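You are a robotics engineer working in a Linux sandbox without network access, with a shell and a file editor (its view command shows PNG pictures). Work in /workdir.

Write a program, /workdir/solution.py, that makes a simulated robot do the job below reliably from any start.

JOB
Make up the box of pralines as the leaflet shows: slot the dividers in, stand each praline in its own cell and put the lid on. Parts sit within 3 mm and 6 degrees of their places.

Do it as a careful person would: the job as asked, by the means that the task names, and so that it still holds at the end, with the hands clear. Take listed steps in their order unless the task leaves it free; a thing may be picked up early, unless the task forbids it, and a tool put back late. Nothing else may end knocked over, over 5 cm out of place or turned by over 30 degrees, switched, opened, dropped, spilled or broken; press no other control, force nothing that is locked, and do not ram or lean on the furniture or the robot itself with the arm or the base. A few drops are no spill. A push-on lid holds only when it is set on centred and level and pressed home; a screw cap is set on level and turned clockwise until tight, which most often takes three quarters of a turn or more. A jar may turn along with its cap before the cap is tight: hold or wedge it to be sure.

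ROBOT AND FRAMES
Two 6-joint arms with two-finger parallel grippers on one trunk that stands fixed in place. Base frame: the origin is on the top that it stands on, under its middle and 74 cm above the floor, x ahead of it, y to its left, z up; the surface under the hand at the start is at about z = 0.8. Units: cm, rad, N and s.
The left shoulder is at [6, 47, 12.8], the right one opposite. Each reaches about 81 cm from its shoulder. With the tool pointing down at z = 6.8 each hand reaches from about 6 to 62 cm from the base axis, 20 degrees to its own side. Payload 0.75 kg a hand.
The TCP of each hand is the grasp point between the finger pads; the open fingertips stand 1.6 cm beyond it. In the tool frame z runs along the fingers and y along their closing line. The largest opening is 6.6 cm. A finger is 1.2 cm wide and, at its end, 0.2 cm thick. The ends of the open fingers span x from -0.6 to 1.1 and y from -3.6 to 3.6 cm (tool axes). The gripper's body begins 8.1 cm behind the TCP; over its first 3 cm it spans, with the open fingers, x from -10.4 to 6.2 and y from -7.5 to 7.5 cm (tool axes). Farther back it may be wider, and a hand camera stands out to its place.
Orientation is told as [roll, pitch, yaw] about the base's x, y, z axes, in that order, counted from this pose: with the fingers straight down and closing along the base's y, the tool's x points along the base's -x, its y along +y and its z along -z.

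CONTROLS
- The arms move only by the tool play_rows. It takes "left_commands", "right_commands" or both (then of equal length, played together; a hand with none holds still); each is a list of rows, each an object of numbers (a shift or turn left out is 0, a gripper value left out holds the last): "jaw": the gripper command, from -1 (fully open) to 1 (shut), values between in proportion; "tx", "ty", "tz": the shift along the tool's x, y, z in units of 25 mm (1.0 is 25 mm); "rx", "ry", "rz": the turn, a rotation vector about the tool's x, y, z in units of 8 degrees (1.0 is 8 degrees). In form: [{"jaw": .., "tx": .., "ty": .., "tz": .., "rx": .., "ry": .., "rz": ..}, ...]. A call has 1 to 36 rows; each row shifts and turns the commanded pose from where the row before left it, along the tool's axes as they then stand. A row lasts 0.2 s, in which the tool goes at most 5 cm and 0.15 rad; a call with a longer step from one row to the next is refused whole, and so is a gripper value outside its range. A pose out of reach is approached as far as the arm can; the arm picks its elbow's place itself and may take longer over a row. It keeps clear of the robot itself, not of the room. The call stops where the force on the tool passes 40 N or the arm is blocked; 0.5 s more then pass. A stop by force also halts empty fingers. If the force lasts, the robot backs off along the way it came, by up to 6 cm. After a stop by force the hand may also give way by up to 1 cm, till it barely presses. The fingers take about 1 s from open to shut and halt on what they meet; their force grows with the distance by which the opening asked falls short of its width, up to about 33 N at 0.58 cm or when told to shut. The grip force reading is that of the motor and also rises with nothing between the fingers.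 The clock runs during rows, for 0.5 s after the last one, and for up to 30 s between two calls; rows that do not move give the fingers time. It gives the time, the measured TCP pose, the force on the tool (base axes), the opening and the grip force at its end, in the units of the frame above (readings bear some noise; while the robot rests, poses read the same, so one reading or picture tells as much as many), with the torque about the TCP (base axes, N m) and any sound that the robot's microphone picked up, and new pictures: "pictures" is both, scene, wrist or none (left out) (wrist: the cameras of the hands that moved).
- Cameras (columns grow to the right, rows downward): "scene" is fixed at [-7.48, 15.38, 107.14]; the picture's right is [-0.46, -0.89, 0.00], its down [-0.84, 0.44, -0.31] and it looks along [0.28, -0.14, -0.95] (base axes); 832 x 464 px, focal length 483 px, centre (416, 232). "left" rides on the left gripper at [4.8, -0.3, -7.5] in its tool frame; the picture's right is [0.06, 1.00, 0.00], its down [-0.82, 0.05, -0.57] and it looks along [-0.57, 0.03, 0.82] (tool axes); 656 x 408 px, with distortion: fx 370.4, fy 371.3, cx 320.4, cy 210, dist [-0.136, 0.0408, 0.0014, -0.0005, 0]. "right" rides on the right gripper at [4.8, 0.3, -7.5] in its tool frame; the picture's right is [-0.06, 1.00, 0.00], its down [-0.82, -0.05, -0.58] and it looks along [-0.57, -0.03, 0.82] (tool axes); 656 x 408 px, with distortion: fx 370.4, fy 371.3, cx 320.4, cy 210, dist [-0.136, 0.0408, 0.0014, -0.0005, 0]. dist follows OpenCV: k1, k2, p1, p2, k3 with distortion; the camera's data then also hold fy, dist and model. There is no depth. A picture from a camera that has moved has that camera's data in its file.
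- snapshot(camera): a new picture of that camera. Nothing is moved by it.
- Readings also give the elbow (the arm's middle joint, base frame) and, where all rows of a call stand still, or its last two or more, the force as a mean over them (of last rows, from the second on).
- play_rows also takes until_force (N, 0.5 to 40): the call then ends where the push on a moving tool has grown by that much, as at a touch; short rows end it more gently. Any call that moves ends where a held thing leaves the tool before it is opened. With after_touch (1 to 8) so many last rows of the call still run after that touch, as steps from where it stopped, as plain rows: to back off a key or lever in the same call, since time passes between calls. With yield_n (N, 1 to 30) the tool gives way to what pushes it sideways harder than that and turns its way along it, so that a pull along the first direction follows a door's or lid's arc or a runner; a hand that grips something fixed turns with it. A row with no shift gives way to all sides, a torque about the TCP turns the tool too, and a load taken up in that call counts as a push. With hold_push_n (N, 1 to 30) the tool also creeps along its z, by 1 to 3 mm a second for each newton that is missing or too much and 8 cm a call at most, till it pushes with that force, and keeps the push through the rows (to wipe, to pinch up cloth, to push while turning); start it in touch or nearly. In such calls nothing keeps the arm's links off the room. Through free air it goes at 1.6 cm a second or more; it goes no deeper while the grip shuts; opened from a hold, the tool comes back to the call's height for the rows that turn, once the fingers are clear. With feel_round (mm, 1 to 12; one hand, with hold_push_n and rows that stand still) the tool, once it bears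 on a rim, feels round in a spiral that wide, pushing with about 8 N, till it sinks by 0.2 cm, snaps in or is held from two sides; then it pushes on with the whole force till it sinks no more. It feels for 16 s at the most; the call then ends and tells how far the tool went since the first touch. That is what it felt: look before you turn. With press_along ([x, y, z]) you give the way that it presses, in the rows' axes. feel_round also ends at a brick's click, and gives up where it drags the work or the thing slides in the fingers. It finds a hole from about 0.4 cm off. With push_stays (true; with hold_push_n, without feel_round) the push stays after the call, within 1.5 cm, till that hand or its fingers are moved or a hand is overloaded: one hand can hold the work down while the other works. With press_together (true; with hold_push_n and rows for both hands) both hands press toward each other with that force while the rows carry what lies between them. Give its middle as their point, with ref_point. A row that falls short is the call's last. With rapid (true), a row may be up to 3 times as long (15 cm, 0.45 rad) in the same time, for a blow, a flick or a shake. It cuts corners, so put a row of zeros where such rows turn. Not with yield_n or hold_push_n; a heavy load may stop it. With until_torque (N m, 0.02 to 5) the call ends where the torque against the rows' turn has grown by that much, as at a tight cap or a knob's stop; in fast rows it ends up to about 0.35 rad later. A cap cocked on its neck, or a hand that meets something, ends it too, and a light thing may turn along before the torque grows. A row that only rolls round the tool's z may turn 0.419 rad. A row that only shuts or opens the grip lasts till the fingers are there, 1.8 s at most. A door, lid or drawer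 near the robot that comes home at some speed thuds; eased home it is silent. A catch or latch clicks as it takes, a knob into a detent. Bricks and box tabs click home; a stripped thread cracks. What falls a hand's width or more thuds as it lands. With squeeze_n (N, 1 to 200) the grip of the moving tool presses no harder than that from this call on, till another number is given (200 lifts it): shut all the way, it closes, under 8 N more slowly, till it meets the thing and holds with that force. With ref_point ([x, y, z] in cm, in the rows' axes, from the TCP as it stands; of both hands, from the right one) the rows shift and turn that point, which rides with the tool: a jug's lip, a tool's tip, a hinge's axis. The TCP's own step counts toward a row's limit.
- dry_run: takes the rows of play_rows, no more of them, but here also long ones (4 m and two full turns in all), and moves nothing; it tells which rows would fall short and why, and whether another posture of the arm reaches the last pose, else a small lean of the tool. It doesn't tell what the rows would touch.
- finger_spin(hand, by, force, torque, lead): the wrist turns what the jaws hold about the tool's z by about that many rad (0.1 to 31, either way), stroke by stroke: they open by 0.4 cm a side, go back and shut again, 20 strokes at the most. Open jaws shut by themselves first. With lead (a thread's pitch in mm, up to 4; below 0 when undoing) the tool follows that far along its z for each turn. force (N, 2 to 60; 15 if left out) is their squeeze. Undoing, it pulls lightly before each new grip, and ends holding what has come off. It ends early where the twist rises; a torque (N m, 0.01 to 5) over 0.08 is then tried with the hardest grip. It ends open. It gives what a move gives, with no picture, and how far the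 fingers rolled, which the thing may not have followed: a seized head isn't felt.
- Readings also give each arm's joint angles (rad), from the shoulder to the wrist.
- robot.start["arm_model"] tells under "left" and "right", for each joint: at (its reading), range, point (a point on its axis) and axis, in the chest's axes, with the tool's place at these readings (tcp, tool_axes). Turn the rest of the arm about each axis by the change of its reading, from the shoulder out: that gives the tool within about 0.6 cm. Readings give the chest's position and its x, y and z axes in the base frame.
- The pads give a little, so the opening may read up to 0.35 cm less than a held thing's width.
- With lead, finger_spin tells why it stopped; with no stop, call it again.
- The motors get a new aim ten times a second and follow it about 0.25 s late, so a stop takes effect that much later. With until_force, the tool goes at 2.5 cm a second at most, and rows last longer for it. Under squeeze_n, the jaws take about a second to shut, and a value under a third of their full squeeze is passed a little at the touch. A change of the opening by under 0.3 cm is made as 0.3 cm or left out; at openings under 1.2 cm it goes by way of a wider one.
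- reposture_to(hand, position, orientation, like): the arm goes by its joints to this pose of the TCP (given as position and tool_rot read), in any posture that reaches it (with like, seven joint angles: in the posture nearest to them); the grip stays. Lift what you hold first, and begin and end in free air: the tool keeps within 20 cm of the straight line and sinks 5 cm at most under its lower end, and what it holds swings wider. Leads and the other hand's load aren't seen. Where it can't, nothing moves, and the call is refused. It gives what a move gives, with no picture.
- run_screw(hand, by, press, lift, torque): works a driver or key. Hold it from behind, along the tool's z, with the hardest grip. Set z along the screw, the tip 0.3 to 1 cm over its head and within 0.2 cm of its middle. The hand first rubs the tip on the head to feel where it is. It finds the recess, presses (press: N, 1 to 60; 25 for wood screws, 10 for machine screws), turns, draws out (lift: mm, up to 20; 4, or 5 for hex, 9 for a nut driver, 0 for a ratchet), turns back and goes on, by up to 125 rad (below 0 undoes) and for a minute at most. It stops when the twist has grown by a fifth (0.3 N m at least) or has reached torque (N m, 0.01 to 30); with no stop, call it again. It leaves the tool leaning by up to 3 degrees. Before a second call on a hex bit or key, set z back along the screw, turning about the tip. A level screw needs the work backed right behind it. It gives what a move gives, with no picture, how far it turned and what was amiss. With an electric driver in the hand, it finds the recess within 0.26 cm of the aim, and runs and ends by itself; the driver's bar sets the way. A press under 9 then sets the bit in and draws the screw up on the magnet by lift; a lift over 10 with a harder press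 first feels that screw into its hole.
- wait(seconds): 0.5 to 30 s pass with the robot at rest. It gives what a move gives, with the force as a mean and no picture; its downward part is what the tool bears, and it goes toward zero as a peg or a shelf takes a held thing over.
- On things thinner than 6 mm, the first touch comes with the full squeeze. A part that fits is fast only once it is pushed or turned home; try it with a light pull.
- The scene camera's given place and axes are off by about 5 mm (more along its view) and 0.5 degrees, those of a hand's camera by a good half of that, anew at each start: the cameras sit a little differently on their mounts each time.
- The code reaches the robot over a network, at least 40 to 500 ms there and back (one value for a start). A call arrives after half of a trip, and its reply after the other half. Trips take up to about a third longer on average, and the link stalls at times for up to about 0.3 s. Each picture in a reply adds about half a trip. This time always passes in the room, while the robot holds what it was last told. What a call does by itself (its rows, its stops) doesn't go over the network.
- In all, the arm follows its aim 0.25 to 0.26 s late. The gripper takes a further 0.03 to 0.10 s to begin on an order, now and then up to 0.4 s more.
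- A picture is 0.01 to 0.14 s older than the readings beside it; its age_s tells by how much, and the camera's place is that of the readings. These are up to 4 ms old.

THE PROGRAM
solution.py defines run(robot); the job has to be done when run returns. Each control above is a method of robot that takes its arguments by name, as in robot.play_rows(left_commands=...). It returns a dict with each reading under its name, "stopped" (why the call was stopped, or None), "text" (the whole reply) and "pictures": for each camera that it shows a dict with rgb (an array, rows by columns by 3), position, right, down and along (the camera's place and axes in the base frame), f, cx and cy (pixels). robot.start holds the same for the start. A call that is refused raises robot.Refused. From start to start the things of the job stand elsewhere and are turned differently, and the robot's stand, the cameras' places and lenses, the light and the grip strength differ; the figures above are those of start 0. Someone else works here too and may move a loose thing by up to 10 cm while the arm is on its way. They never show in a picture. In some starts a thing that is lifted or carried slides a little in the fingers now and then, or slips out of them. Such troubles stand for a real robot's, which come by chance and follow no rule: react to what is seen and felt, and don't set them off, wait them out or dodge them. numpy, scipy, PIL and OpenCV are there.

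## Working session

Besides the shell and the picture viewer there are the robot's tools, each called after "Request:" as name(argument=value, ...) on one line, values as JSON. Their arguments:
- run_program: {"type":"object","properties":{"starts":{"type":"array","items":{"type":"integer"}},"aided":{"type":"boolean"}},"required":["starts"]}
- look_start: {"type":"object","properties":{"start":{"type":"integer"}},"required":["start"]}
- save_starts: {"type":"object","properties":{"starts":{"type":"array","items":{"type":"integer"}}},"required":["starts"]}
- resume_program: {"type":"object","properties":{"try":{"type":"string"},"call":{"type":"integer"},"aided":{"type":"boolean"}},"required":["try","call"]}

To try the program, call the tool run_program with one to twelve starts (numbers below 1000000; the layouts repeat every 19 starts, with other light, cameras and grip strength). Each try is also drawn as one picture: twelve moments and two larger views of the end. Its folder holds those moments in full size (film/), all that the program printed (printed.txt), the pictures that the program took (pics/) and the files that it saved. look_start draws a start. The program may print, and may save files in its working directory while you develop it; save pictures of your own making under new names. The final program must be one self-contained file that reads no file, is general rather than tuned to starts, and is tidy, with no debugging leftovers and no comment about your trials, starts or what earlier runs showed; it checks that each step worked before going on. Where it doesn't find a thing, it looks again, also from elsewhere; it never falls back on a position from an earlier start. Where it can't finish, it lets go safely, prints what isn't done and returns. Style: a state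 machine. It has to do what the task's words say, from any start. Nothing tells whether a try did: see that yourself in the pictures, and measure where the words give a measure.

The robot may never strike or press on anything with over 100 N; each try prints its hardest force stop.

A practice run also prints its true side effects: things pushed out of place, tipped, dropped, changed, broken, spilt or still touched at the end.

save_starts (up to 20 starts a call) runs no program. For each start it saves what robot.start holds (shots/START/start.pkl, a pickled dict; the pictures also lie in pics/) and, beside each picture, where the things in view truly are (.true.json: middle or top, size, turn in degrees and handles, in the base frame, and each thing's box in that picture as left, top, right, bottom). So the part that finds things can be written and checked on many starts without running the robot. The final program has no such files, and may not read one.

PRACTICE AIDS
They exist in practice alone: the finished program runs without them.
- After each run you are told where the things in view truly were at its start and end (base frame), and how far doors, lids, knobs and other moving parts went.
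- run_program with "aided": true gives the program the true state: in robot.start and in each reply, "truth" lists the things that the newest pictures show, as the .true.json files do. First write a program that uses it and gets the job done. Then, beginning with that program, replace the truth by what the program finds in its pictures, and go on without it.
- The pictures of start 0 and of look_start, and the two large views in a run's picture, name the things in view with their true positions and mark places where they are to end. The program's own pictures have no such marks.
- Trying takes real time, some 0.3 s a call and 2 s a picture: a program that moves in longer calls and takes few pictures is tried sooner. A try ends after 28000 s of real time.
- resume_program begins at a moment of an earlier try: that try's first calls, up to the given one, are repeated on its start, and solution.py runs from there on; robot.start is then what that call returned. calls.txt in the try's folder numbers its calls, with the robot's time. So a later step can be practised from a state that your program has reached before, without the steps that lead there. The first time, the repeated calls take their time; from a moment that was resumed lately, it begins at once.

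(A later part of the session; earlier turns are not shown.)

Request:
run_program(starts=[76002,76003,76004,76005,76006,76007,76008,76009,76010,76011])

```text
start 76002: the program ran to its end; ended at 1552 s after 642 calls; force stops 0; side effects: none; picture: runs/042_start76002/film.png
truly, at the start (base frame, cm): long divider middle [20.9, 36.0, 1.7], turned -90.0 degrees; long divider middle [23.7, 36.0, 1.7], turned -90.0 degrees; short divider middle [26.5, 36.0, 1.7], turned -90.0 degrees; short divider middle [29.3, 36.0, 1.7], turned -90.0 degrees; short divider middle [32.1, 36.0, 1.7], turned -90.0 degrees; dark praline middle [49.1, 1.4, 1.2], turned -140.0 degrees; dark praline middle [42.7, -35.0, 1.2], turned 162.0 degrees; dark praline middle [43.4, -9.4, 1.2], turned 29.0 degrees; dark praline middle [35.5, -26.6, 2.6], turned 141.0 degrees; cherry praline middle [35.4, -14.7, 2.7], turned 142.0 degrees; cherry praline middle [19.2, -9.7, 1.3], turned -171.0 degrees; cherry praline middle [12.3, -5.3, 1.3], turned 55.0 degrees; cherry praline middle [12.5, -17.6, 1.3], turned -17.0 degrees; pistachio praline middle [32.0, -6.8, 2.6], turned 147.0 degrees; pistachio praline middle [18.9, -21.5, 1.2], turned 102.0 degrees; layered praline middle [31.9, -37.8, 1.2], turned 93.0 degrees
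truly, at the end (base frame, cm): long divider middle [33.0, 10.0, 2.1], turned -90.0 degrees; long divider middle [29.0, 10.0, 2.1], turned -90.0 degrees; short divider middle [31.0, 6.0, 2.1], turned 0.0 degrees; short divider middle [30.9, 10.0, 2.1], turned 0.0 degrees; short divider middle [30.9, 14.0, 2.1], turned 0.0 degrees; dark praline middle [27.0, 16.0, 2.4], turned -153.0 degrees; dark praline middle [35.0, 4.1, 2.4], turned -169.0 degrees; dark praline middle [31.0, 7.9, 2.4], turned 41.0 degrees; dark praline middle [31.0, 12.1, 2.4], turned 113.0 degrees; cherry praline middle [30.9, 4.0, 2.5], turned 142.0 degrees; cherry praline middle [34.9, 16.1, 2.5], turned -37.0 degrees; cherry praline middle [30.8, 16.1, 2.5], turned 8.0 degrees; cherry praline middle [26.9, 4.0, 2.5], turned -46.0 degrees; pistachio praline middle [27.0, 12.0, 2.4], turned 155.0 degrees; pistachio praline middle [35.1, 8.1, 2.4], turned 146.0 degrees; layered praline middle [35.0, 11.9, 2.4], turned 0.0 degrees
Setback: the divider did not go into its slots
Setback: the dark praline has moved
Setback: the dark praline is not where it was
Setback: the layered praline is not where it was
The box is made up.

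start 76003: the program ran to its end; ended at 1586 s after 642 calls; force stops 0; side effects: none; picture: runs/042_start76003/film.png
truly, at the start (base frame, cm): long divider middle [20.9, 36.0, 1.7], turned -90.0 degrees; long divider middle [23.7, 36.0, 1.7], turned -90.0 degrees; short divider middle [26.5, 36.0, 1.7], turned -90.0 degrees; short divider middle [29.3, 36.0, 1.7], turned -90.0 degrees; short divider middle [32.1, 36.0, 1.7], turned -90.0 degrees; dark praline middle [18.4, -32.8, 1.2], turned 53.0 degrees; dark praline middle [25.8, -16.4, 2.6], turned 127.0 degrees; dark praline middle [12.0, -15.6, 1.2], turned 64.0 degrees; dark praline middle [49.0, -9.1, 1.2], turned 111.0 degrees; cherry praline middle [47.6, -2.4, 1.3], turned 109.0 degrees; cherry praline middle [32.1, -3.9, 1.3], turned -52.0 degrees; cherry praline middle [42.5, -7.6, 1.5], turned -132.0 degrees; cherry praline middle [31.0, -26.0, 2.7], turned -56.0 degrees; pistachio praline middle [41.6, 14.6, 1.2], turned -95.0 degrees; pistachio praline middle [18.5, -27.1, 1.2], turned -56.0 degrees; layered praline middle [18.9, 2.7, 1.2], turned -28.0 degrees
truly, at the end (base frame, cm): long divider middle [32.9, 10.0, 2.1], turned -90.0 degrees; long divider middle [28.9, 10.0, 2.1], turned -90.0 degrees; short divider middle [30.9, 6.0, 2.1], turned 0.0 degrees; short divider middle [30.9, 10.0, 2.1], turned 0.0 degrees; short divider middle [30.9, 14.0, 2.1], turned 0.0 degrees; dark praline middle [26.8, 16.0, 2.4], turned 92.0 degrees; dark praline middle [35.1, 4.0, 2.4], turned 111.0 degrees; dark praline middle [31.0, 11.9, 2.4], turned 114.0 degrees; dark praline middle [30.8, 7.9, 2.4], turned 153.0 degrees; cherry praline middle [31.0, 16.1, 2.5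], turned 107.0 degrees; cherry praline middle [31.0, 3.9, 2.5], turned -95.0 degrees; cherry praline middle [34.9, 16.0, 2.5], turned -44.0 degrees; cherry praline middle [26.8, 3.9, 2.5], turned -58.0 degrees; pistachio praline middle [26.9, 12.0, 2.4], turned -124.0 degrees; pistachio praline middle [35.1, 8.0, 2.4], turned -38.0 degrees; layered praline middle [34.9, 11.9, 2.4], turned 0.0 degrees
Setback: the right arm was stopped: stopped in row 6 (right hand): the held thing left the tool; the commanded pose is now the measured one
Setback: the fingers do not hold the dark praline
The box is made up.

start 76004: the program ran to its end; ended at 1376 s after 592 calls; force stops 0; side effects: none; picture: runs/042_start76004/film.png
truly, at the start (base frame, cm): long divider middle [15.9, 31.0, 1.7], turned -90.0 degrees; long divider middle [18.7, 31.0, 1.7], turned -90.0 degrees; short divider middle [21.5, 31.0, 1.7], turned -90.0 degrees; short divider middle [24.3, 31.0, 1.7], turned -90.0 degrees; short divider middle [27.1, 31.0, 1.7], turned -90.0 degrees; dark praline middle [7.9, 9.6, 1.2], turned -117.0 degrees; dark praline middle [29.0, -15.0, 2.6], turned 153.0 degrees; dark praline middle [6.1, -11.7, 1.2], turned -50.0 degrees; dark praline middle [21.9, -18.4, 2.6], turned 150.0 degrees; cherry praline middle [43.8, -25.0, 1.3], turned -77.0 degrees; cherry praline middle [38.2, 3.3, 1.3], turned 161.0 degrees; cherry praline middle [23.9, -41.5, 1.3], turned 25.0 degrees; cherry praline middle [9.5, -18.7, 1.3], turned -147.0 degrees; pistachio praline middle [13.4, 2.9, 1.2], turned 33.0 degrees; pistachio praline middle [37.4, 10.0, 1.2], turned -142.0 degrees; layered praline middle [27.7, -9.1, 1.2], turned 113.0 degrees
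truly, at the end (base frame, cm): long divider middle [28.0, 5.1, 2.1], turned -90.0 degrees; long divider middle [24.0, 5.1, 2.1], turned -90.0 degrees; short divider middle [26.0, 1.1, 2.1], turned 0.0 degrees; short divider middle [26.0, 5.0, 2.1], turned 0.0 degrees; short divider middle [26.0, 9.0, 2.1], turned 0.0 degrees; dark praline middle [22.0, 11.1, 2.4], turned -93.0 degrees; dark praline middle [30.0, -0.9, 2.4], turned 136.0 degrees; dark praline middle [26.0, 3.1, 2.4], turned -36.0 degrees; dark praline middle [26.1, 7.0, 2.4], turned 129.0 degrees; cherry praline middle [26.1, -1.0, 2.5], turned -60.0 degrees; cherry praline middle [30.0, 11.1, 2.5], turned 149.0 degrees; cherry praline middle [21.9, -1.0, 2.5], turned 55.0 degrees; cherry praline middle [25.9, 11.0, 2.5], turned -179.0 degrees; pistachio praline middle [30.0, 3.0, 2.4], turned 62.0 degrees; pistachio praline middle [22.1, 7.0, 2.4], turned -160.0 degrees; layered praline middle [22.0, 3.1, 2.4], turned -90.0 degrees
Setback: the dark praline is not where it was
The box is made up.

start 76005: the program ran to its end; ended at 524 s after 253 calls; force stops 1, the hardest at 40 N; side effects: praline long0 is still touched; picture: runs/042_start76005/film.png
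truly, at the start (base frame, cm): long divider middle [20.9, 21.0, 1.7], turned -90.0 degrees; long divider middle [23.7, 21.0, 1.7], turned -90.0 degrees; short divider middle [26.5, 21.0, 1.7], turned -90.0 degrees; short divider middle [29.3, 21.0, 1.7], turned -90.0 degrees; short divider middle [32.1, 21.0, 1.7], turned -90.0 degrees; dark praline middle [33.0, -33.9, 2.6], turned 144.0 degrees; dark praline middle [49.4, -21.5, 1.2], turned 129.0 degrees; dark praline middle [38.7, -50.4, 1.2], turned -10.0 degrees; dark praline middle [43.7, -24.3, 1.2], turned 51.0 degrees; cherry praline middle [45.7, -43.5, 1.3], turned -121.0 degrees; cherry praline middle [26.3, -49.3, 1.3], turned 65.0 degrees; cherry praline middle [26.7, -28.8, 2.7], turned 169.0 degrees; cherry praline middle [34.1, -26.1, 2.7], turned 69.0 degrees; pistachio praline middle [18.1, -28.9, 1.2], turned -99.0 degrees; pistachio praline middle [50.3, -10.5, 1.2], turned 175.0 degrees; layered praline middle [32.7, -52.0, 1.2], turned 80.0 degrees
truly, at the end (base frame, cm): long divider middle [21.3, 21.2, 8.7], turned -91.0 degrees; long divider middle [23.7, 21.0, 1.7], turned -90.0 degrees; short divider middle [26.5, 21.0, 1.7], turned -90.0 degrees; short divider middle [29.3, 21.0, 1.7], turned -90.0 degrees; short divider middle [32.1, 21.0, 1.7], turned -90.0 degrees; dark praline middle [33.0, -33.9, 2.6], turned 144.0 degrees; dark praline middle [49.4, -21.5, 1.2], turned 129.0 degrees; dark praline middle [38.7, -50.4, 1.2], turned -10.0 degrees; dark praline middle [43.7, -24.3, 1.2], turned 51.0 degrees; cherry praline middle [45.7, -43.5, 1.3], turned -121.0 degrees; cherry praline middle [26.3, -49.3, 1.3], turned 65.0 degrees; cherry praline middle [26.7, -28.8, 2.7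], turned 169.0 degrees; cherry praline middle [34.1, -26.1, 2.7], turned 69.0 degrees; pistachio praline middle [18.1, -28.9, 1.2], turned -99.0 degrees; pistachio praline middle [50.3, -10.5, 1.2], turned 175.0 degrees; layered praline middle [32.7, -52.0, 1.2], turned 80.0 degrees
Setback: the divider did not go into its slots
Setback: the divider did not go into its slots
Setback: the divider did not go into its slots
Setback: the divider did not go into its slots
Setback: the divider did not go into its slots
Setback: the divider did not go into its slots
Setback: the divider did not go into its slots
Setback: the divider did not go into its slots
Setback: the divider did not go into its slots
Setback: the divider did not go into its slots
Setback: the divider did not go into its slots
Setback: the divider did not go into its slots
Setback: the divider did not go into its slots
Setback: the divider did not go into its slots
Setback: the divider did not go into its slots
Setback: the divider did not go into its slots
Setback: the divider did not go into its slots
Setback: the divider did not go into its slots
Setback: the divider did not go into its slots
Setback: the divider did not go into its slots
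Setback: the divider did not go into its slots
Setback: the divider did not go into its slots
Setback: the divider did not go into its slots
Setback: the divider did not go into its slots
the left arm was stopped: stopped in row 24 (left hand): the force on the tool passed its limit at 40 N (the readings are from after the stop); the commanded pose is now the measured one
Not done: dividers not slotted in: 5; pralines not in their cells: 12; lid not on: 1

start 76006: the program ran to its end; ended at 1757 s after 777 calls; force stops 0; side effects: none; picture: runs/042_start76006/film.png
truly, at the start (base frame, cm): long divider middle [10.9, 26.0, 1.7], turned -90.0 degrees; long divider middle [13.7, 26.0, 1.7], turned -90.0 degrees; short divider middle [16.5, 26.0, 1.7], turned -90.0 degrees; short divider middle [19.3, 26.0, 1.7], turned -90.0 degrees; short divider middle [22.1, 26.0, 1.7], turned -90.0 degrees; dark praline middle [35.9, 2.3, 1.2], turned -173.0 degrees; dark praline middle [2.4, -22.4, 1.2], turned 40.0 degrees; dark praline middle [7.4, -10.9, 1.2], turned -153.0 degrees; dark praline middle [17.4, -15.1, 1.4], turned 0.0 degrees; cherry praline middle [24.3, -47.8, 1.3], turned 55.0 degrees; cherry praline middle [32.4, -40.7, 1.3], turned -16.0 degrees; cherry praline middle [39.3, -21.3, 1.3], turned 105.0 degrees; cherry praline middle [25.4, -28.9, 2.7], turned 44.0 degrees; pistachio praline middle [30.3, -13.8, 1.2], turned 119.0 degrees; pistachio praline middle [33.3, -25.8, 1.4], turned 90.0 degrees; layered praline middle [17.9, -31.1, 2.6], turned 165.0 degrees
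truly, at the end (base frame, cm): long divider middle [22.9, -0.1, 2.1], turned -90.0 degrees; long divider middle [19.0, 0.0, 2.1], turned -90.0 degrees; short divider middle [20.9, -4.0, 2.1], turned 0.0 degrees; short divider middle [20.9, 0.0, 2.1], turned 0.0 degrees; short divider middle [20.9, 4.0, 2.1], turned 0.0 degrees; dark praline middle [17.0, 5.9, 2.4], turned -157.0 degrees; dark praline middle [21.0, -2.0, 2.4], turned -20.0 degrees; dark praline middle [25.0, -6.1, 2.4], turned -150.0 degrees; dark praline middle [20.9, 2.0, 2.4], turned 79.0 degrees; cherry praline middle [24.9, 6.0, 2.5], turned 110.0 degrees; cherry praline middle [21.1, 6.0, 2.5], turned -15.0 degrees; cherry praline middle [17.0, -6.1, 2.5], turned 148.0 degrees; cherry praline middle [20.9, -6.1, 2.5], turned 44.0 degrees; pistachio praline middle [25.0, -2.0, 2.4], turned 105.0 degrees; pistachio praline middle [16.8, 2.0, 2.4], turned 160.0 degrees; layered praline middle [16.9, -2.0, 2.4], turned 180.0 degrees
Setback: the right arm was stopped: stopped in row 20 (right hand): the held thing left the tool; the commanded pose is now the measured one
Setback: the dark praline slipped out of the fingers
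The box is made up.

start 76007: the program ran to its end; ended at 1751 s after 721 calls; force stops 0; side effects: none; picture: runs/042_start76007/film.png
truly, at the start (base frame, cm): long divider middle [20.9, 36.0, 1.7], turned -90.0 degrees; long divider middle [23.7, 36.0, 1.7], turned -90.0 degrees; short divider middle [26.5, 36.0, 1.7], turned -90.0 degrees; short divider middle [29.3, 36.0, 1.7], turned -90.0 degrees; short divider middle [32.1, 36.0, 1.7], turned -90.0 degrees; dark praline middle [42.6, -7.5, 1.7], turned 79.0 degrees; dark praline middle [28.8, -15.9, 2.6], turned 122.0 degrees; dark praline middle [18.7, -15.2, 1.2], turned 120.0 degrees; dark praline middle [48.1, -9.1, 1.2], turned 143.0 degrees; cherry praline middle [49.4, -17.0, 1.3], turned 123.0 degrees; cherry praline middle [44.6, -27.0, 1.3], turned -25.0 degrees; cherry praline middle [21.6, -9.6, 2.7], turned -12.0 degrees; cherry praline middle [36.9, -23.0, 2.7], turned 177.0 degrees; pistachio praline middle [43.3, -1.9, 1.2], turned 38.0 degrees; pistachio praline middle [36.9, -15.4, 2.6], turned -105.0 degrees; layered praline middle [42.3, 8.5, 1.2], turned -166.0 degrees
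truly, at the end (base frame, cm): long divider middle [33.0, 10.1, 2.1], turned -90.0 degrees; long divider middle [29.0, 10.1, 2.1], turned -90.0 degrees; short divider middle [31.0, 6.1, 2.1], turned 0.0 degrees; short divider middle [31.0, 10.1, 2.1], turned 0.0 degrees; short divider middle [31.0, 14.1, 2.1], turned 0.0 degrees; dark praline middle [27.0, 16.0, 2.4], turned 2.0 degrees; dark praline middle [35.1, 4.1, 2.4], turned 108.0 degrees; dark praline middle [31.0, 12.0, 2.4], turned -166.0 degrees; dark praline middle [31.0, 8.1, 2.4], turned 144.0 degrees; cherry praline middle [31.0, 16.2, 2.5], turned -117.0 degrees; cherry praline middle [35.0, 16.1, 2.5], turned 67.0 degrees; cherry praline middle [27.0, 4.1, 2.5], turned -36.0 degrees; cherry praline middle [30.9, 3.9, 2.5], turned -179.0 degrees; pistachio praline middle [27.1, 12.1, 2.4], turned 47.0 degrees; pistachio praline middle [35.1, 8.1, 2.4], turned -109.0 degrees; layered praline middle [34.9, 12.1, 2.4], turned 90.0 degrees
Setback: the divider did not go into its slots
Setback: the right arm was stopped: stopped in row 16 (right hand): the held thing left the tool; the commanded pose is now the measured one
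Setback: the dark praline slipped out of the fingers
Setback: the layered praline is not where it was
Setback: the lid is not where it was
Setback: no lid is in sight
The box is made up.

start 76008: the program ran to its end; ended at 1433 s after 611 calls; force stops 0; side effects: none; picture: runs/042_start76008/film.png
truly, at the start (base frame, cm): long divider middle [20.9, 36.0, 1.7], turned -90.0 degrees; long divider middle [23.7, 36.0, 1.7], turned -90.0 degrees; short divider middle [26.5, 36.0, 1.7], turned -90.0 degrees; short divider middle [29.3, 36.0, 1.7], turned -90.0 degrees; short divider middle [32.1, 36.0, 1.7], turned -90.0 degrees; dark praline middle [43.7, -29.3, 1.2], turned 152.0 degrees; dark praline middle [42.0, 5.1, 1.2], turned -66.0 degrees; dark praline middle [15.4, -30.4, 1.2], turned 120.0 degrees; dark praline middle [14.7, -12.5, 1.2], turned -47.0 degrees; cherry praline middle [46.4, -1.3, 1.3], turned -169.0 degrees; cherry praline middle [34.8, -21.6, 2.7], turned -37.0 degrees; cherry praline middle [20.1, -2.9, 1.3], turned 114.0 degrees; cherry praline middle [42.8, -6.2, 1.3], turned -27.0 degrees; pistachio praline middle [42.4, -13.0, 1.2], turned 174.0 degrees; pistachio praline middle [23.2, -24.3, 2.6], turned -108.0 degrees; layered praline middle [29.6, -18.7, 2.6], turned -93.0 degrees
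truly, at the end (base frame, cm): long divider middle [33.1, 9.9, 2.1], turned -90.0 degrees; long divider middle [29.1, 9.9, 2.1], turned -90.0 degrees; short divider middle [31.1, 6.0, 2.1], turned 0.0 degrees; short divider middle [31.1, 9.9, 2.1], turned 0.0 degrees; short divider middle [31.1, 13.9, 2.1], turned 0.0 degrees; dark praline middle [31.1, 8.0, 2.4], turned 167.0 degrees; dark praline middle [31.1, 11.9, 2.4], turned -112.0 degrees; dark praline middle [35.1, 3.9, 2.4], turned 70.0 degrees; dark praline middle [27.1, 16.0, 2.4], turned -1.0 degrees; cherry praline middle [31.0, 3.8, 2.5], turned -173.0 degrees; cherry praline middle [27.1, 3.9, 2.5], turned -38.0 degrees; cherry praline middle [35.1, 15.9, 2.5], turned 145.0 degrees; cherry praline middle [31.1, 16.0, 2.5], turned 45.0 degrees; pistachio praline middle [27.1, 11.9, 2.4], turned 55.0 degrees; pistachio praline middle [35.2, 8.0, 2.4], turned -115.0 degrees; layered praline middle [35.1, 11.8, 2.4], turned -180.0 degrees
The box is made up.

start 76009: the program ran to its end; ended at 1539 s after 660 calls; force stops 0; side effects: none; picture: runs/042_start76009/film.png
truly, at the start (base frame, cm): long divider middle [20.9, 36.0, 1.7], turned -90.0 degrees; long divider middle [23.7, 36.0, 1.7], turned -90.0 degrees; short divider middle [26.5, 36.0, 1.7], turned -90.0 degrees; short divider middle [29.3, 36.0, 1.7], turned -90.0 degrees; short divider middle [32.1, 36.0, 1.7], turned -90.0 degrees; dark praline middle [46.2, 9.8, 1.2], turned 78.0 degrees; dark praline middle [43.0, -29.1, 1.2], turned 59.0 degrees; dark praline middle [18.9, -21.6, 1.2], turned 97.0 degrees; dark praline middle [31.0, -12.9, 2.6], turned 112.0 degrees; cherry praline middle [20.0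, 14.2, 1.3], turned -4.0 degrees; cherry praline middle [42.8, -5.8, 1.3], turned -38.0 degrees; cherry praline middle [24.3, -2.0, 1.3], turned 99.0 degrees; cherry praline middle [29.2, -21.1, 2.7], turned -27.0 degrees; pistachio praline middle [24.6, -8.7, 2.6], turned -134.0 degrees; pistachio praline middle [49.9, -5.8, 1.2], turned -62.0 degrees; layered praline middle [36.9, -20.8, 2.6], turned 131.0 degrees
truly, at the end (base frame, cm): long divider middle [33.0, 10.0, 2.1], turned -90.0 degrees; long divider middle [29.1, 10.0, 2.1], turned -90.0 degrees; short divider middle [31.0, 6.0, 2.1], turned 0.0 degrees; short divider middle [31.0, 10.0, 2.1], turned 0.0 degrees; short divider middle [31.1, 14.0, 2.1], turned 0.0 degrees; dark praline middle [27.0, 16.1, 2.4], turned 103.0 degrees; dark praline middle [31.0, 8.0, 2.4], turned 107.0 degrees; dark praline middle [31.2, 12.0, 2.4], turned 177.0 degrees; dark praline middle [35.1, 4.0, 2.4], turned 105.0 degrees; cherry praline middle [35.2, 16.1, 2.5], turned -34.0 degrees; cherry praline middle [31.0, 3.9, 2.5], turned -22.0 degrees; cherry praline middle [31.1, 16.0, 2.5], turned 142.0 degrees; cherry praline middle [27.1, 3.9, 2.5], turned -27.0 degrees; pistachio praline middle [27.0, 12.0, 2.4], turned -104.0 degrees; pistachio praline middle [35.1, 8.1, 2.4], turned -46.0 degrees; layered praline middle [27.0, 8.0, 2.4], turned 180.0 degrees
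Setback: the layered praline is not where it was
The box is made up.

start 76010: the program ran to its end; ended at 1623 s after 696 calls; force stops 0; side effects: none; picture: runs/042_start76010/film.png
truly, at the start (base frame, cm): long divider middle [20.9, 36.0, 1.7], turned -90.0 degrees; long divider middle [23.7, 36.0, 1.7], turned -90.0 degrees; short divider middle [26.5, 36.0, 1.7], turned -90.0 degrees; short divider middle [29.3, 36.0, 1.7], turned -90.0 degrees; short divider middle [32.1, 36.0, 1.7], turned -90.0 degrees; dark praline middle [23.2, -2.7, 1.2], turned -116.0 degrees; dark praline middle [48.8, 7.1, 1.2], turned -112.0 degrees; dark praline middle [48.2, -2.9, 1.2], turned -10.0 degrees; dark praline middle [32.4, -16.2, 2.6], turned -61.0 degrees; cherry praline middle [43.2, 20.8, 1.3], turned -29.0 degrees; cherry praline middle [16.1, -3.6, 1.3], turned 146.0 degrees; cherry praline middle [14.6, -18.9, 1.3], turned 93.0 degrees; cherry praline middle [33.0, -36.7, 1.3], turned -11.0 degrees; pistachio praline middle [35.9, -24.0, 2.6], turned -42.0 degrees; pistachio praline middle [18.4, -33.8, 1.2], turned 27.0 degrees; layered praline middle [19.1, -16.4, 1.2], turned -48.0 degrees
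truly, at the end (base frame, cm): long divider middle [32.9, 9.9, 2.1], turned -90.0 degrees; long divider middle [28.9, 9.9, 2.1], turned -90.0 degrees; short divider middle [30.9, 5.9, 2.1], turned 0.0 degrees; short divider middle [30.9, 10.0, 2.1], turned 0.0 degrees; short divider middle [30.9, 13.9, 2.1], turned 0.0 degrees; dark praline middle [31.1, 11.9, 2.4], turned -71.0 degrees; dark praline middle [27.0, 15.9, 2.4], turned -142.0 degrees; dark praline middle [31.0, 7.9, 2.4], turned -1.0 degrees; dark praline middle [35.1, 4.0, 2.4], turned -60.0 degrees; cherry praline middle [30.8, 16.1, 2.5], turned -43.0 degrees; cherry praline middle [34.9, 16.0, 2.5], turned -171.0 degrees; cherry praline middle [30.9, 3.8, 2.5], turned 60.0 degrees; cherry praline middle [26.9, 3.8, 2.5], turned 25.0 degrees; pistachio praline middle [35.0, 7.9, 2.4], turned -31.0 degrees; pistachio praline middle [26.9, 12.0, 2.4], turned -159.0 degrees; layered praline middle [34.9, 11.8, 2.4], turned -90.0 degrees
Setback: the divider did not go into its slots
Setback: the dark praline is not where it was
Setback: the layered praline is not where it was
The box is made up.

start 76011: the program ran to its end; ended at 1571 s after 719 calls; force stops 0; side effects: none; picture: runs/042_start76011/film.png
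truly, at the start (base frame, cm): long divider middle [20.9, 36.0, 1.7], turned -90.0 degrees; long divider middle [23.7, 36.0, 1.7], turned -90.0 degrees; short divider middle [26.5, 36.0, 1.7], turned -90.0 degrees; short divider middle [29.3, 36.0, 1.7], turned -90.0 degrees; short divider middle [32.1, 36.0, 1.7], turned -90.0 degrees; dark praline middle [43.1, 6.2, 1.2], turned -36.0 degrees; dark praline middle [29.1, -10.0, 2.6], turned -3.0 degrees; dark praline middle [30.2, -23.2, 2.6], turned 36.0 degrees; cherry praline middle [49.7, 3.9, 1.3], turned 18.0 degrees; cherry praline middle [31.5, -36.2, 1.3], turned -45.0 degrees; cherry praline middle [47.0, -21.4, 1.4], turned -18.0 degrees; cherry praline middle [45.9, -32.3, 1.3], turned -178.0 degrees; pistachio praline middle [42.1, 21.9, 1.2], turned -12.0 degrees; pistachio praline middle [37.9, -2.4, 1.2], turned 14.0 degrees; layered praline middle [47.1, -11.3, 1.2], turned -17.0 degrees; layered praline middle [15.3, -29.1, 1.2], turned -14.0 degrees
truly, at the end (base frame, cm): long divider middle [33.0, 10.0, 2.1], turned -90.0 degrees; long divider middle [29.0, 9.9, 2.1], turned -90.0 degrees; short divider middle [31.0, 6.0, 2.1], turned 0.0 degrees; short divider middle [31.0, 9.9, 2.1], turned 0.0 degrees; short divider middle [31.0, 13.9, 2.1], turned 0.0 degrees; dark praline middle [27.0, 15.9, 2.4], turned -28.0 degrees; dark praline middle [30.9, 11.9, 2.4], turned 37.0 degrees; dark praline middle [35.0, 3.9, 2.4], turned 162.0 degrees; dark praline middle [31.1, 8.0, 2.4], turned 36.0 degrees; cherry praline middle [35.1, 15.9, 2.5], turned 0.0 degrees; cherry praline middle [26.9, 3.9, 2.5], turned -29.0 degrees; cherry praline middle [31.0, 16.0, 2.5], turned -45.0 degrees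; cherry praline middle [31.0, 3.8, 2.5], turned -148.0 degrees; pistachio praline middle [27.0, 11.9, 2.4], turned -45.0 degrees; pistachio praline middle [35.1, 7.9, 2.4], turned -89.0 degrees; layered praline middle [27.0, 8.0, 2.4], turned 0.0 degrees
Setback: the dark praline is not where it was
The box is made up.
```

View /workdir/runs/042_start76005/film.png

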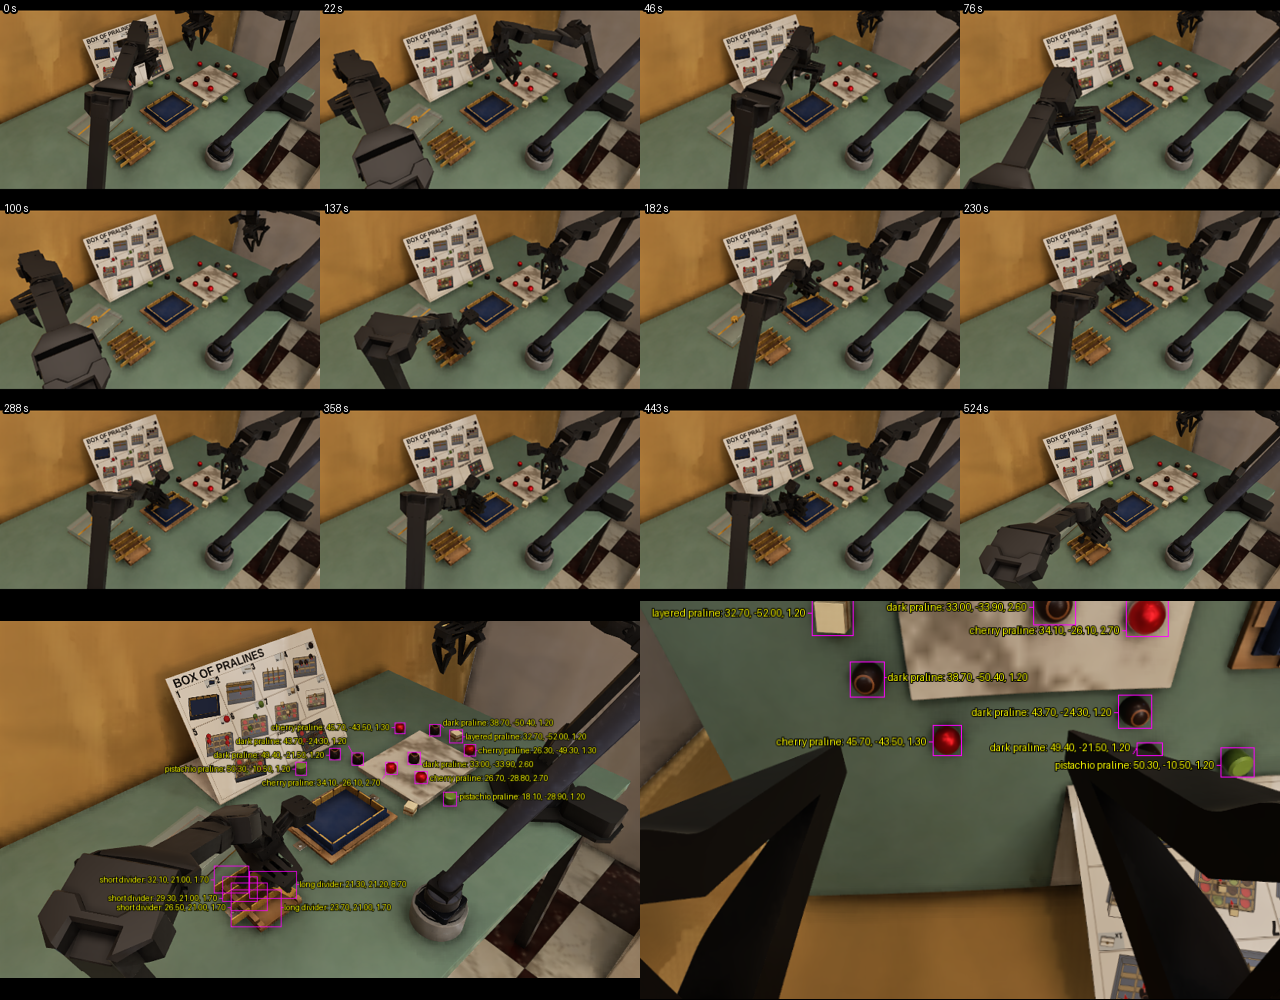

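```bash
cd /workdir && cp solution.py solution_042.py && cp -r src src_042 && ls runs/042_start76005 runs/042_start76005/pics | head -80; sed -n 60,110p runs/042_start76005/calls.txt | cut -c1-220; tail -5 runs/042_start76005/calls.txt | cut -c1-300
```

```text
runs/042_start76005:
calls.txt
film
film.png
pics
printed.txt
solution.py

runs/042_start76005/pics:
000_left.json
000_left.png
000_right.json
000_right.png
000_scene.json
000_scene.png
002_left.json
002_left.png
005_left.json
005_left.png
009_right.json
009_right.png
011_right.json
011_right.png
013_scene.json
013_scene.png
015_right.json
015_right.png
018_right.json
018_right.png
021_right.json
021_right.png
024_right.json
024_right.png
026_right.json
026_right.png
030_left.json
030_left.png
033_left.json
033_left.png
036_left.json
036_left.png
038_left.json
038_left.png
041_left.json
041_left.png
043_left.json
043_left.png
046_left.json
046_left.png
048_left.json
048_left.png
051_left.json
051_left.png
056_right.json
056_right.png
058_right.json
058_right.png
061_right.json
061_right.png
063_right.json
063_right.png
066_right.json
066_right.png
068_right.json
068_right.png
073_left.json
073_left.png
075_left.json
075_left.png
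080_left.json
080_left.png
086_left.json
086_left.png
088_right.json
088_right.png
099_left.json
099_left.png
100_right.json
100_right.png
109_left.json
60 131.4 s play_rows
61 134.3 s play_rows
62 134.6 s snapshot
63 137.1 s play_rows
64 138.3 s play_rows
65 140.2 s play_rows
66 144.0 s play_rows
67 144.4 s snapshot
68 144.8 s snapshot
69 147.4 s play_rows
70 150.4 s play_rows
71 153.4 s play_rows
72 156.3 s play_rows
73 159.3 s play_rows
74 162.5 s play_rows
75 164.7 s play_rows
76 166.7 s play_rows
77 167.0 s snapshot
78 167.4 s snapshot
79 170.0 s play_rows
80 172.9 s play_rows
81 175.7 s play_rows
82 178.3 s play_rows
83 180.4 s play_rows
84 182.4 s play_rows
85 182.7 s snapshot
86 183.2 s snapshot
87 185.7 s play_rows
88 188.5 s play_rows
89 191.1 s play_rows
90 193.3 s play_rows
91 195.3 s play_rows
92 195.6 s snapshot
93 195.9 s snapshot
94 198.6 s play_rows
95 201.6 s play_rows
96 204.4 s play_rows
97 207.0 s play_rows
98 209.2 s play_rows
99 211.2 s play_rows
100 211.4 s snapshot
101 211.8 s snapshot
102 214.4 s play_rows
103 217.3 s play_rows
104 220.1 s play_rows
105 222.9 s play_rows
106 225.1 s play_rows
107 227.1 s play_rows
108 227.3 s snapshot
109 227.8 s snapshot
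110 230.4 s play_rows
249 507.7 s play_rows
250 511.0 s play_rows
251 513.1 s play_rows
252 518.6 s play_rows
253 523.8 s play_rows
```

```bash
cd /workdir && sed -i 's/^PEEK, DROPS, STOP_AT, MAX_CALLS, HARD = .*/PEEK, DROPS, STOP_AT, MAX_CALLS, HARD = False, 0, 5, 130, False/' src/15_debug.py && python build.py && cat src/30_shapes.py | sed -n 95,216p; cat src/50_calibration.py
```

```text
        """Points on the edges that show with a clear step in tone, the brighter side on their right."""
        points, directions = [], []
        for a, b in self.edges:
            count = max(1, int(np.linalg.norm(b - a) / spacing))
            points.append(a + (b - a) * (np.arange(count)[:, None] + 0.5) / count)
            directions.append(np.tile(b - a, (count, 1)))
        points, directions = np.concatenate(points), unit(np.concatenate(directions))
        seen, camera = apply(pose, points), invert(pose)
        pixels, normals = picture.edge_normals(seen, directions @ pose[:3, :3].T)
        keep = np.flatnonzero((seen[:, 2] > 1) & (sample(picture.clear, pixels) > 0.5))

        def beside(offset):
            return self.trace(camera[:3, 3], picture.rays(pixels[keep] + offset * normals[keep]) @ camera[:3, :3].T)

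        (left_depth, left), (right_depth, right) = beside(-0.15), beside(0.15)
        shows = (np.abs(np.minimum(left_depth, right_depth) - seen[keep, 2]) < 0.12) & (np.abs(right - left) > 0.27)
        keep, left, right = keep[shows], left[shows], right[shows]
        wide = (np.abs(beside(-1.8)[1] - left) < 0.27) & (np.abs(beside(1.8)[1] - right) < 0.27)
        return points[keep[wide]], directions[keep[wide]] * np.sign(right - left)[wide, None]

    def channel(self, picture):
        return picture.rgb @ np.float32(self.mix)

    def fit(self, picture, pose, leeway=(3.0, 0.15), reaches=(8, 6, 4, 3, 2, 2)):
        return fit_edges(picture, self.channel(picture), lambda at: self.visible_edges(picture, at),
                         pose, np.repeat(leeway, 3), reaches)

    def search(self, picture, pose, span):
        """The best fit within span of a pose; on a poor one, the search goes on at other heights."""
        step, fits = 2.5 * pose[2, 3] / picture.focal[0], []
        turns = [turn(z=yaw) for yaw, in lattice((0.016 * span, 0.016 * span))]
        for rise in np.array([0, 0.3, -0.3, 0.6, -0.6, 0.9, -0.9]) * span:
            start = shift(*(rise * unit(-pose[:3, 3]))) @ pose
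            start = match_edges(picture, self.channel(picture), self.visible_edges(picture, start, 0.6), start,
                                lattice((span, step), (span, step), (0, 1)), turns)
            fits.append(self.fit(picture, start))
            if fits[-1].share > 0.87:
                break
        return max(fits, key=lambda fit: fit.share * (fit.agreeing > 40))


class BoxShape(Shape):
    """The blue box with its slotted gold lining, its long side along y."""
    backdrop = 0.4

    def __init__(self, dividers=(), pralines=()):
        super().__init__()
        height = RIM - FLOOR
        for quarter in range(4):
            pose = turn(z=quarter * np.pi / 2) @ shift(z=FLOOR)
            inner, half, teeth = (7.96, 5.96, 3) if quarter % 2 else (5.96, 7.96, 4)
            self.comb(pose, teeth, half, height, (inner, inner + 0.32), 1.0)
            wall = pose @ shift(inner)
            self.block(wall, (0.32, 0.55), (-half - 0.55, half + 0.55), (0, height - 0.1), 0.0, tracked=False)
            self.block(wall, (1.14, 2.3), (-0.7 * half, 0.7 * half), (-0.4, -0.05), np.nan, tracked=False)
        self.block(np.eye(4), (-7.05, 7.05), (-9.04, 9.04), (0.8, FLOOR), 0.0)
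        self.block(np.eye(4), (-8.6, 8.6), (-10.6, 10.6), (0, 0.8), 0.7, tracked=False)
        for divider in dividers:
            self.divider(divider, divider.in_box, 0.8)
        for middle in pralines:
            self.block(shift(*middle), (-1.4, 1.4), (-1.4, 1.4), (-1.15, 1.15), np.nan, tracked=False)


class RackShape(Shape):
    """The wooden rack with the dividers that stand in it."""
    backdrop = 0.0
    mix = (0.3, 1.0, -0.8)

    def __init__(self, dividers):
        super().__init__()
        for divider in dividers:
            self.divider(divider, divider.in_rack, 0.55)
        self.block(np.eye(4), (-6.9, 6.9), (-4.5, 4.5), (0, RACK_FLOOR), 0.3, tracked=False)
        for side in (-1, 1):
            self.block(shift(y=4 * side), (-6.9, 6.9), (-0.5, 0.5), (RACK_FLOOR, 1.5), 0.4, tracked=False)


def fit_divider(picture, box, placed, divider, pose, tool, spans):
    """Fit a held divider in its own plane; the box is given in the camera's frame and all else in the box's."""
    def edges_at(seen):
        there, scene = invert(box) @ seen, BoxShape(placed)
        scene.edges = []
        scene.divider(divider, there, 0.8)
        scene.hand(tool)
        points, directions = scene.visible_edges(picture, box, 0.12)
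        return apply(invert(there), points), directions @ there[:3, :3]

    gold, seen = BoxShape().channel(picture), box @ pose
    leeway, reaches = (0.02, 0.3, 1, 0.2, 0.005, 0.002), (4, 3, 2, 2)
    fit = fit_edges(picture, gold, edges_at, seen, leeway, reaches)
    for span in spans:
        if fit.share < 0.88:
            start = match_edges(picture, gold, edges_at(seen), seen, lattice((0, 1), (span, 0.1), (span, 0.1)),
                                [turn(x=pitch) for pitch, in lattice((0.2 * span, 0.02))])
            fit = max(fit, fit_edges(picture, gold, edges_at, start, leeway, reaches), key=lambda fit: fit.share)
    fit.pose = invert(box) @ fit.pose
    return fit


def blobs_on_table(picture, mask, height, areas):
    """Middle, yaw of the short side and area of each patch of a mask whose size on the table fits."""
    mask = cv2.morphologyEx((mask * picture.clear).astype(np.uint8), cv2.MORPH_OPEN, np.ones((3, 3), np.uint8))
    mask = cv2.morphologyEx(mask, cv2.MORPH_CLOSE, np.ones((7, 7), np.uint8))
    found = []
    for contour in cv2.findContours(mask, cv2.RETR_EXTERNAL, cv2.CHAIN_APPROX_SIMPLE)[0]:
        if cv2.contourArea(contour) > 400:
            outline = picture.places(contour[:, 0], height)[:, :2].astype(np.float32)
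            middle, sides, angle = cv2.minAreaRect(outline)
            area = cv2.contourArea(outline)
            if areas[0] < area < areas[1] and max(sides) < 26:
                found.append((*middle, wrap(np.radians(angle) + (sides[0] > sides[1]) * np.pi / 2, np.pi), area))
    return found


def blue_patches(picture):
    red, green, blue = np.moveaxis(picture.rgb, 2, 0)
    return blobs_on_table(picture, (blue > 1.25 * red + 4) & (blue > 1.08 * green + 2), FLOOR, (60, 340))


def wooden_patches(picture):
    red, green, blue = np.moveaxis(picture.rgb, 2, 0)
    return blobs_on_table(picture, (red > 1.12 * green) & (red > 1.7 * blue + 5) & (green > blue), 1.5, (70, 260))
# ---------------------------------------------------------------- calibration

class Calibration:
    """Joint errors of the arms and places of the fixed things, from sightings by the hand cameras."""

    def __init__(self, arms):
        self.arms = arms
        self.places = {}
        self.sightings = []

    def pose_of(self, name):
        return on_table(*self.places[name])

    def add(self, name, picture, fit):
        chain, joints, thing = picture.arm.chain, picture.joints + picture.arm.joint_errors, self.pose_of(name)
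        slides, turns = chain.jacobian(joints).reshape(2, 3, 6)
        slides = slides + np.cross(turns.T, thing[:3, 3] - chain.pose(joints)[:3, 3]).T
        play = 0.0015 * np.r_[thing[:3, :3].T @ slides, thing[:3, :3].T @ turns]
        spread = np.linalg.inv(fit.information) + play @ play.T + np.diag(np.repeat([0.03, 0.001], 3) ** 2)
        self.sightings.append((name, picture.arm, picture.joints, fit.pose, np.linalg.inv(np.linalg.cholesky(spread))))
        self.solve()

    def solve(self):
        names = list(self.places)
        reaches = [arm.chain.jacobian(arm.chain.home)[:3] for arm in self.arms]

        def unpack(values):
            return dict(zip(self.arms, values[:12].reshape(2, 6))), dict(zip(names, values[12:].reshape(-1, 3)))

        def misses(values):
            errors, places = unpack(values)
            rows = [values[:12] / 0.045, (values[12:] - start[12:]) / 100]
            rows += [reach @ errors[arm] / 0.7 for arm, reach in zip(self.arms, reaches)]
            for name, arm, joints, seen, weight in self.sightings:
                camera = arm.chain.pose(joints + errors[arm]) @ arm.mount
                rows.append(weight @ to_vector(invert(camera @ seen) @ on_table(*places[name])))
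            return np.concatenate(rows)

        start = np.concatenate([arm.joint_errors for arm in self.arms] + [self.places[name] for name in names])
        result = least_squares(misses, start, jac=lambda v: numeric_jacobian(misses, v), x_scale="jac",
                               loss="soft_l1", f_scale=2.5, max_nfev=20, ftol=1e-4)
        errors, self.places = unpack(result.x)
        self.residual = result.fun[18 + 3 * len(names):].reshape(-1, 6)  #D
        for arm in self.arms:
            arm.joint_errors = errors[arm]
```

Request:
run_program(starts=[76005], aided=true)

```text
start 76005: the program ran to its end; ended at 304 s after 140 calls; force stops 0; side effects: none; picture: runs/043_start76005/film.png
truly, at the start (base frame, cm): long divider middle [20.9, 21.0, 1.7], turned -90.0 degrees; long divider middle [23.7, 21.0, 1.7], turned -90.0 degrees; short divider middle [26.5, 21.0, 1.7], turned -90.0 degrees; short divider middle [29.3, 21.0, 1.7], turned -90.0 degrees; short divider middle [32.1, 21.0, 1.7], turned -90.0 degrees; dark praline middle [33.0, -33.9, 2.6], turned 144.0 degrees; dark praline middle [49.4, -21.5, 1.2], turned 129.0 degrees; dark praline middle [38.7, -50.4, 1.2], turned -10.0 degrees; dark praline middle [43.7, -24.3, 1.2], turned 51.0 degrees; cherry praline middle [45.7, -43.5, 1.3], turned -121.0 degrees; cherry praline middle [26.3, -49.3, 1.3], turned 65.0 degrees; cherry praline middle [26.7, -28.8, 2.7], turned 169.0 degrees; cherry praline middle [34.1, -26.1, 2.7], turned 69.0 degrees; pistachio praline middle [18.1, -28.9, 1.2], turned -99.0 degrees; pistachio praline middle [50.3, -10.5, 1.2], turned 175.0 degrees; layered praline middle [32.7, -52.0, 1.2], turned 80.0 degrees
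truly, at the end (base frame, cm): long divider middle [21.4, 20.8, 2.4], turned -90.0 degrees; long divider middle [23.7, 21.0, 1.7], turned -90.0 degrees; short divider middle [26.5, 21.0, 1.7], turned -90.0 degrees; short divider middle [29.3, 21.0, 1.7], turned -90.0 degrees; short divider middle [32.1, 21.0, 1.7], turned -90.0 degrees; dark praline middle [33.0, -33.9, 2.6], turned 144.0 degrees; dark praline middle [49.4, -21.5, 1.2], turned 129.0 degrees; dark praline middle [38.7, -50.4, 1.2], turned -10.0 degrees; dark praline middle [43.7, -24.3, 1.2], turned 51.0 degrees; cherry praline middle [45.7, -43.5, 1.3], turned -121.0 degrees; cherry praline middle [26.3, -49.3, 1.3], turned 65.0 degrees; cherry praline middle [26.7, -28.8, 2.7], turned 169.0 degrees; cherry praline middle [34.1, -26.1, 2.7], turned 69.0 degrees; pistachio praline middle [18.1, -28.9, 1.2], turned -99.0 degrees; pistachio praline middle [50.3, -10.5, 1.2], turned 175.0 degrees; layered praline middle [32.7, -52.0, 1.2], turned 80.0 degrees
```

```bash
cd /workdir && cut -c1-200 runs/043_start76005/printed.txt | grep -v "^ *$" | head -100
```

```text
STATE set_up_cameras 0 0
STATE find_box 10 16.0
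patch [ 31.7   -3.79   0.   200.92]
box right 6 0.94 234 [-17.96 -13.85  -0.49   1.02   3.18  -3.11]
STATE calibrate 15 23.6
box right 7 0.9 174 [-1.65 -3.83 -0.74 -0.3   0.4  -0.09]
box right 8 0.97 281 [ 0.14  0.11  0.68  0.15  0.04 -0.09]
box right 9 0.95 156 [ 0.62 -0.82  0.64  0.05 -0.12 -0.13]
box left 10 0.97 263 [ -0.09 -14.35   3.55  -1.27  -1.12  -0.26]
box left 11 0.97 290 [-0.18  0.46  0.71 -0.2   0.08 -0.12]
box left 12 0.92 184 [ 0.98  1.12 -0.66 -0.09  0.08 -0.07]
box left 13 0.95 167 [ 0.6   0.17  0.47 -0.11 -0.16  0.13]
STATE survey 30 58.5
things [('la', 66, array([ 33., -52.])), ('la', 47, array([ 22., -19.])), ('li', 41, array([44., 25.])), ('da', 32, array([ 34., -33.])), ('da', 30, array([ 39., -50.])), ('da', 30, array([ 44., -24.]
STATE find_rack 54 110.1
rack left 25 0.85 376 [-11.82   6.64   0.36  -0.09  -0.2    0.07]
rack left 26 0.85 377 [-0.6  -0.42  0.54 -0.41  0.02 -0.03]
STATE post_watch 58 123.4
watch gap 36
STATE take_divider 59 129.8
  locate rack 27 0.95 138 [ 0.21 -0.37  0.09]
  approach 1 [-0.27 -0.19  0.45  0.26 -0.22  0.3 ]
  grip 0.12 26.3
STATE slot_divider 65 140.2
  locate box 28 0.86 83 [ 0.33 -0.08  0.58]
  locate box 29 0.78 149 [-0.01 -0.35 -0.18]
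  watch 0.99 173 slip [0.09 0.2  0.4 ] at [-1.58  1.51 34.88  3.94 -0.11 -0.35]
  approach 3 [0.11 0.25 1.28 0.04 0.01 0.15]
  P2 [0.39 0.65 0.03] [-4.7, 10.3, 2.1]
  P3 [ 1.28 -1.54  7.13] [10.1, -16.3, 3.6]
  P4 [ 1.53 -2.02 11.58 -0.42 -0.56 -0.17] [10.1, -16.3, 3.6]
Setback: the divider did not go into its slots
STATE slot_divider 74 160.9
  locate box 30 0.82 79 [0.49 0.72 0.81]
  locate box 31 0.78 150 [ 0.7  -0.02  0.08]
  watch 0.97 161 slip [0.75 0.75 4.44] at [-0.74  3.1  34.69  7.78 -0.09  0.24]
  approach 2 [-0.04 -0.63 -0.12 -0.12 -0.05 -0.21]
  P2 [0.46 0.84 0.12] [-8.5, 15.8, 1.1]
  P3 [ 1.23 -0.97  7.24] [9.1, -15.2, 3.3]
  P4 [ 1.46 -1.53 11.68 -0.64 -0.5  -0.27] [9.1, -15.2, 3.3]
Setback: the divider did not go into its slots
STATE slot_divider 82 176.6
  locate box 32 0.85 81 [0.89 0.66 0.64]
  locate box 33 0.78 149 [0.68 0.43 0.33]
  watch 0.97 157 slip [1.1  1.12 4.64] at [ 1.89  6.82 31.91  8.5  -0.1  -0.21]
  approach 2 [ 0.08  0.16  0.18 -0.27 -0.11 -0.26]
  P2 [1.49 0.52 0.82] [-2.3, 6.2, 2.9]
  P3 [ 2.96 -1.37  8.45] [8.9, -15.0, 2.9]
  P4 [ 3.28 -2.06 12.88 -0.97 -0.75 -0.19] [8.9, -15.0, 2.9]
Setback: the divider did not go into its slots
STATE slot_divider 90 192.5
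  locate box 34 0.9 90 [-0.06  0.41  0.25]
  locate box 35 0.8 153 [-0.01  0.52 -0.19]
  watch 0.99 152 slip [1.61 1.17 4.16] at [-0.88  5.06 34.69  7.74 -0.28 -0.24]
  approach 1 [-0.11 -0.31 -0.2   0.12  0.04  0.21]
  P2 [3.01 0.8  2.76] [-6.3, 14.0, 3.7]
  P3 [ 2.55 -1.03  9.13] [7.2, -9.0, 5.6]
  P4 [ 2.85 -1.65 13.57 -0.8  -0.77  0.04] [7.2, -9.0, 5.6]
Setback: the divider did not go into its slots
STATE slot_divider 97 205.8
  locate box 36 0.92 98 [-0.76  0.5   0.17]
  locate box 37 0.82 157 [-0.4   0.56 -0.09]
  watch 0.99 139 slip [0.69 1.37 3.03] at [-0.04  2.66 34.92  5.93  0.04  0.26]
  approach 1 [ 0.03  0.2   0.24 -0.55 -0.02  0.02]
  P2 [1.98 1.09 3.73] [-4.0, 7.6, 6.5]
  P3 [ 3.24 -0.92 11.15] [7.0, -7.0, 5.7]
  P4 [ 3.68 -1.67 15.58 -1.14 -1.02 -0.6 ] [7.0, -7.0, 5.7]
Setback: the divider did not go into its slots
STATE slot_divider 104 219.0
  locate box 38 0.95 99 [-0.79  0.32  0.29]
  locate box 39 0.77 147 [-0.76  0.53 -0.12]
  watch 0.98 148 slip [0.92 1.2  1.84] at [-1.26  5.52 32.64  5.36  0.12 -0.27]
  approach 3 [-0.65 -0.83  0.07  0.32 -0.12  0.1 ]
  P2 [1.56 0.94 1.59] [-9.5, 17.4, 4.0]
  P3 [ 2.85 -1.18  9.11] [6.6, -7.5, 3.5]
  P4 [ 3.18 -1.73 13.57 -0.66 -0.78 -0.51] [6.6, -7.5, 3.5]
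Setback: the divider did not go into its slots
STATE slot_divider 113 237.9
  locate box 40 0.95 105 [-0.8   0.29  0.14]
  locate box 41 0.76 146 [-0.8   0.6  -0.06]
  watch 1.0 144 slip [1.02 1.16 2.79] at [-3.64  3.64 33.88  6.3   0.18  0.03]
  approach 2 [-0.08  0.17  0.45  0.11  0.21  0.11]
  P2 [1.45 0.7  1.35] [-5.7, 11.9, 3.5]
  P3 [ 1.28 -1.14  7.94] [6.4, -8.5, 0.8]
  P4 [ 1.51 -1.78 12.4  -0.9  -0.6   0.09] [6.4, -8.5, 0.8]
Setback: the divider did not go into its slots
STATE slot_divider 121 253.9
  locate box 42 0.98 104 [-0.95  0.02  0.05]
  locate box 43 0.8 154 [-0.9   0.62 -0.06]
  watch 0.94 120 slip [1.43 1.2  3.79] at [-0.77  4.35 33.82  6.88 -0.05 -0.14]
  approach 1 [-0.08  0.15 -0.11  0.01 -0.08 -0.37]
  P2 [ 1.8  -1.46  5.95] [-6.1, 11.7, 5.3]
  P3 [ 2.06 -3.55  7.06] [7.7, -10.6, -0.7]
  P4 [ 2.25 -4.17 11.52 -0.89 -0.51  0.01] [7.7, -10.6, -0.7]
Setback: the divider did not go into its slots
STATE slot_divider 128 267.4
  locate box 44 0.98 117 [-0.41 -1.48  0.11]
  locate box 45 0.69 132 [-2.19 -1.09 -0.56]
  watch 1.0 129 slip [-0.24  1.   -3.68] at [-1.11  1.02 34.76 -0.32  0.   -0.35]
  approach 1 [ 0.05 -0.09  0.57 -0.36  0.09 -0.07]
```

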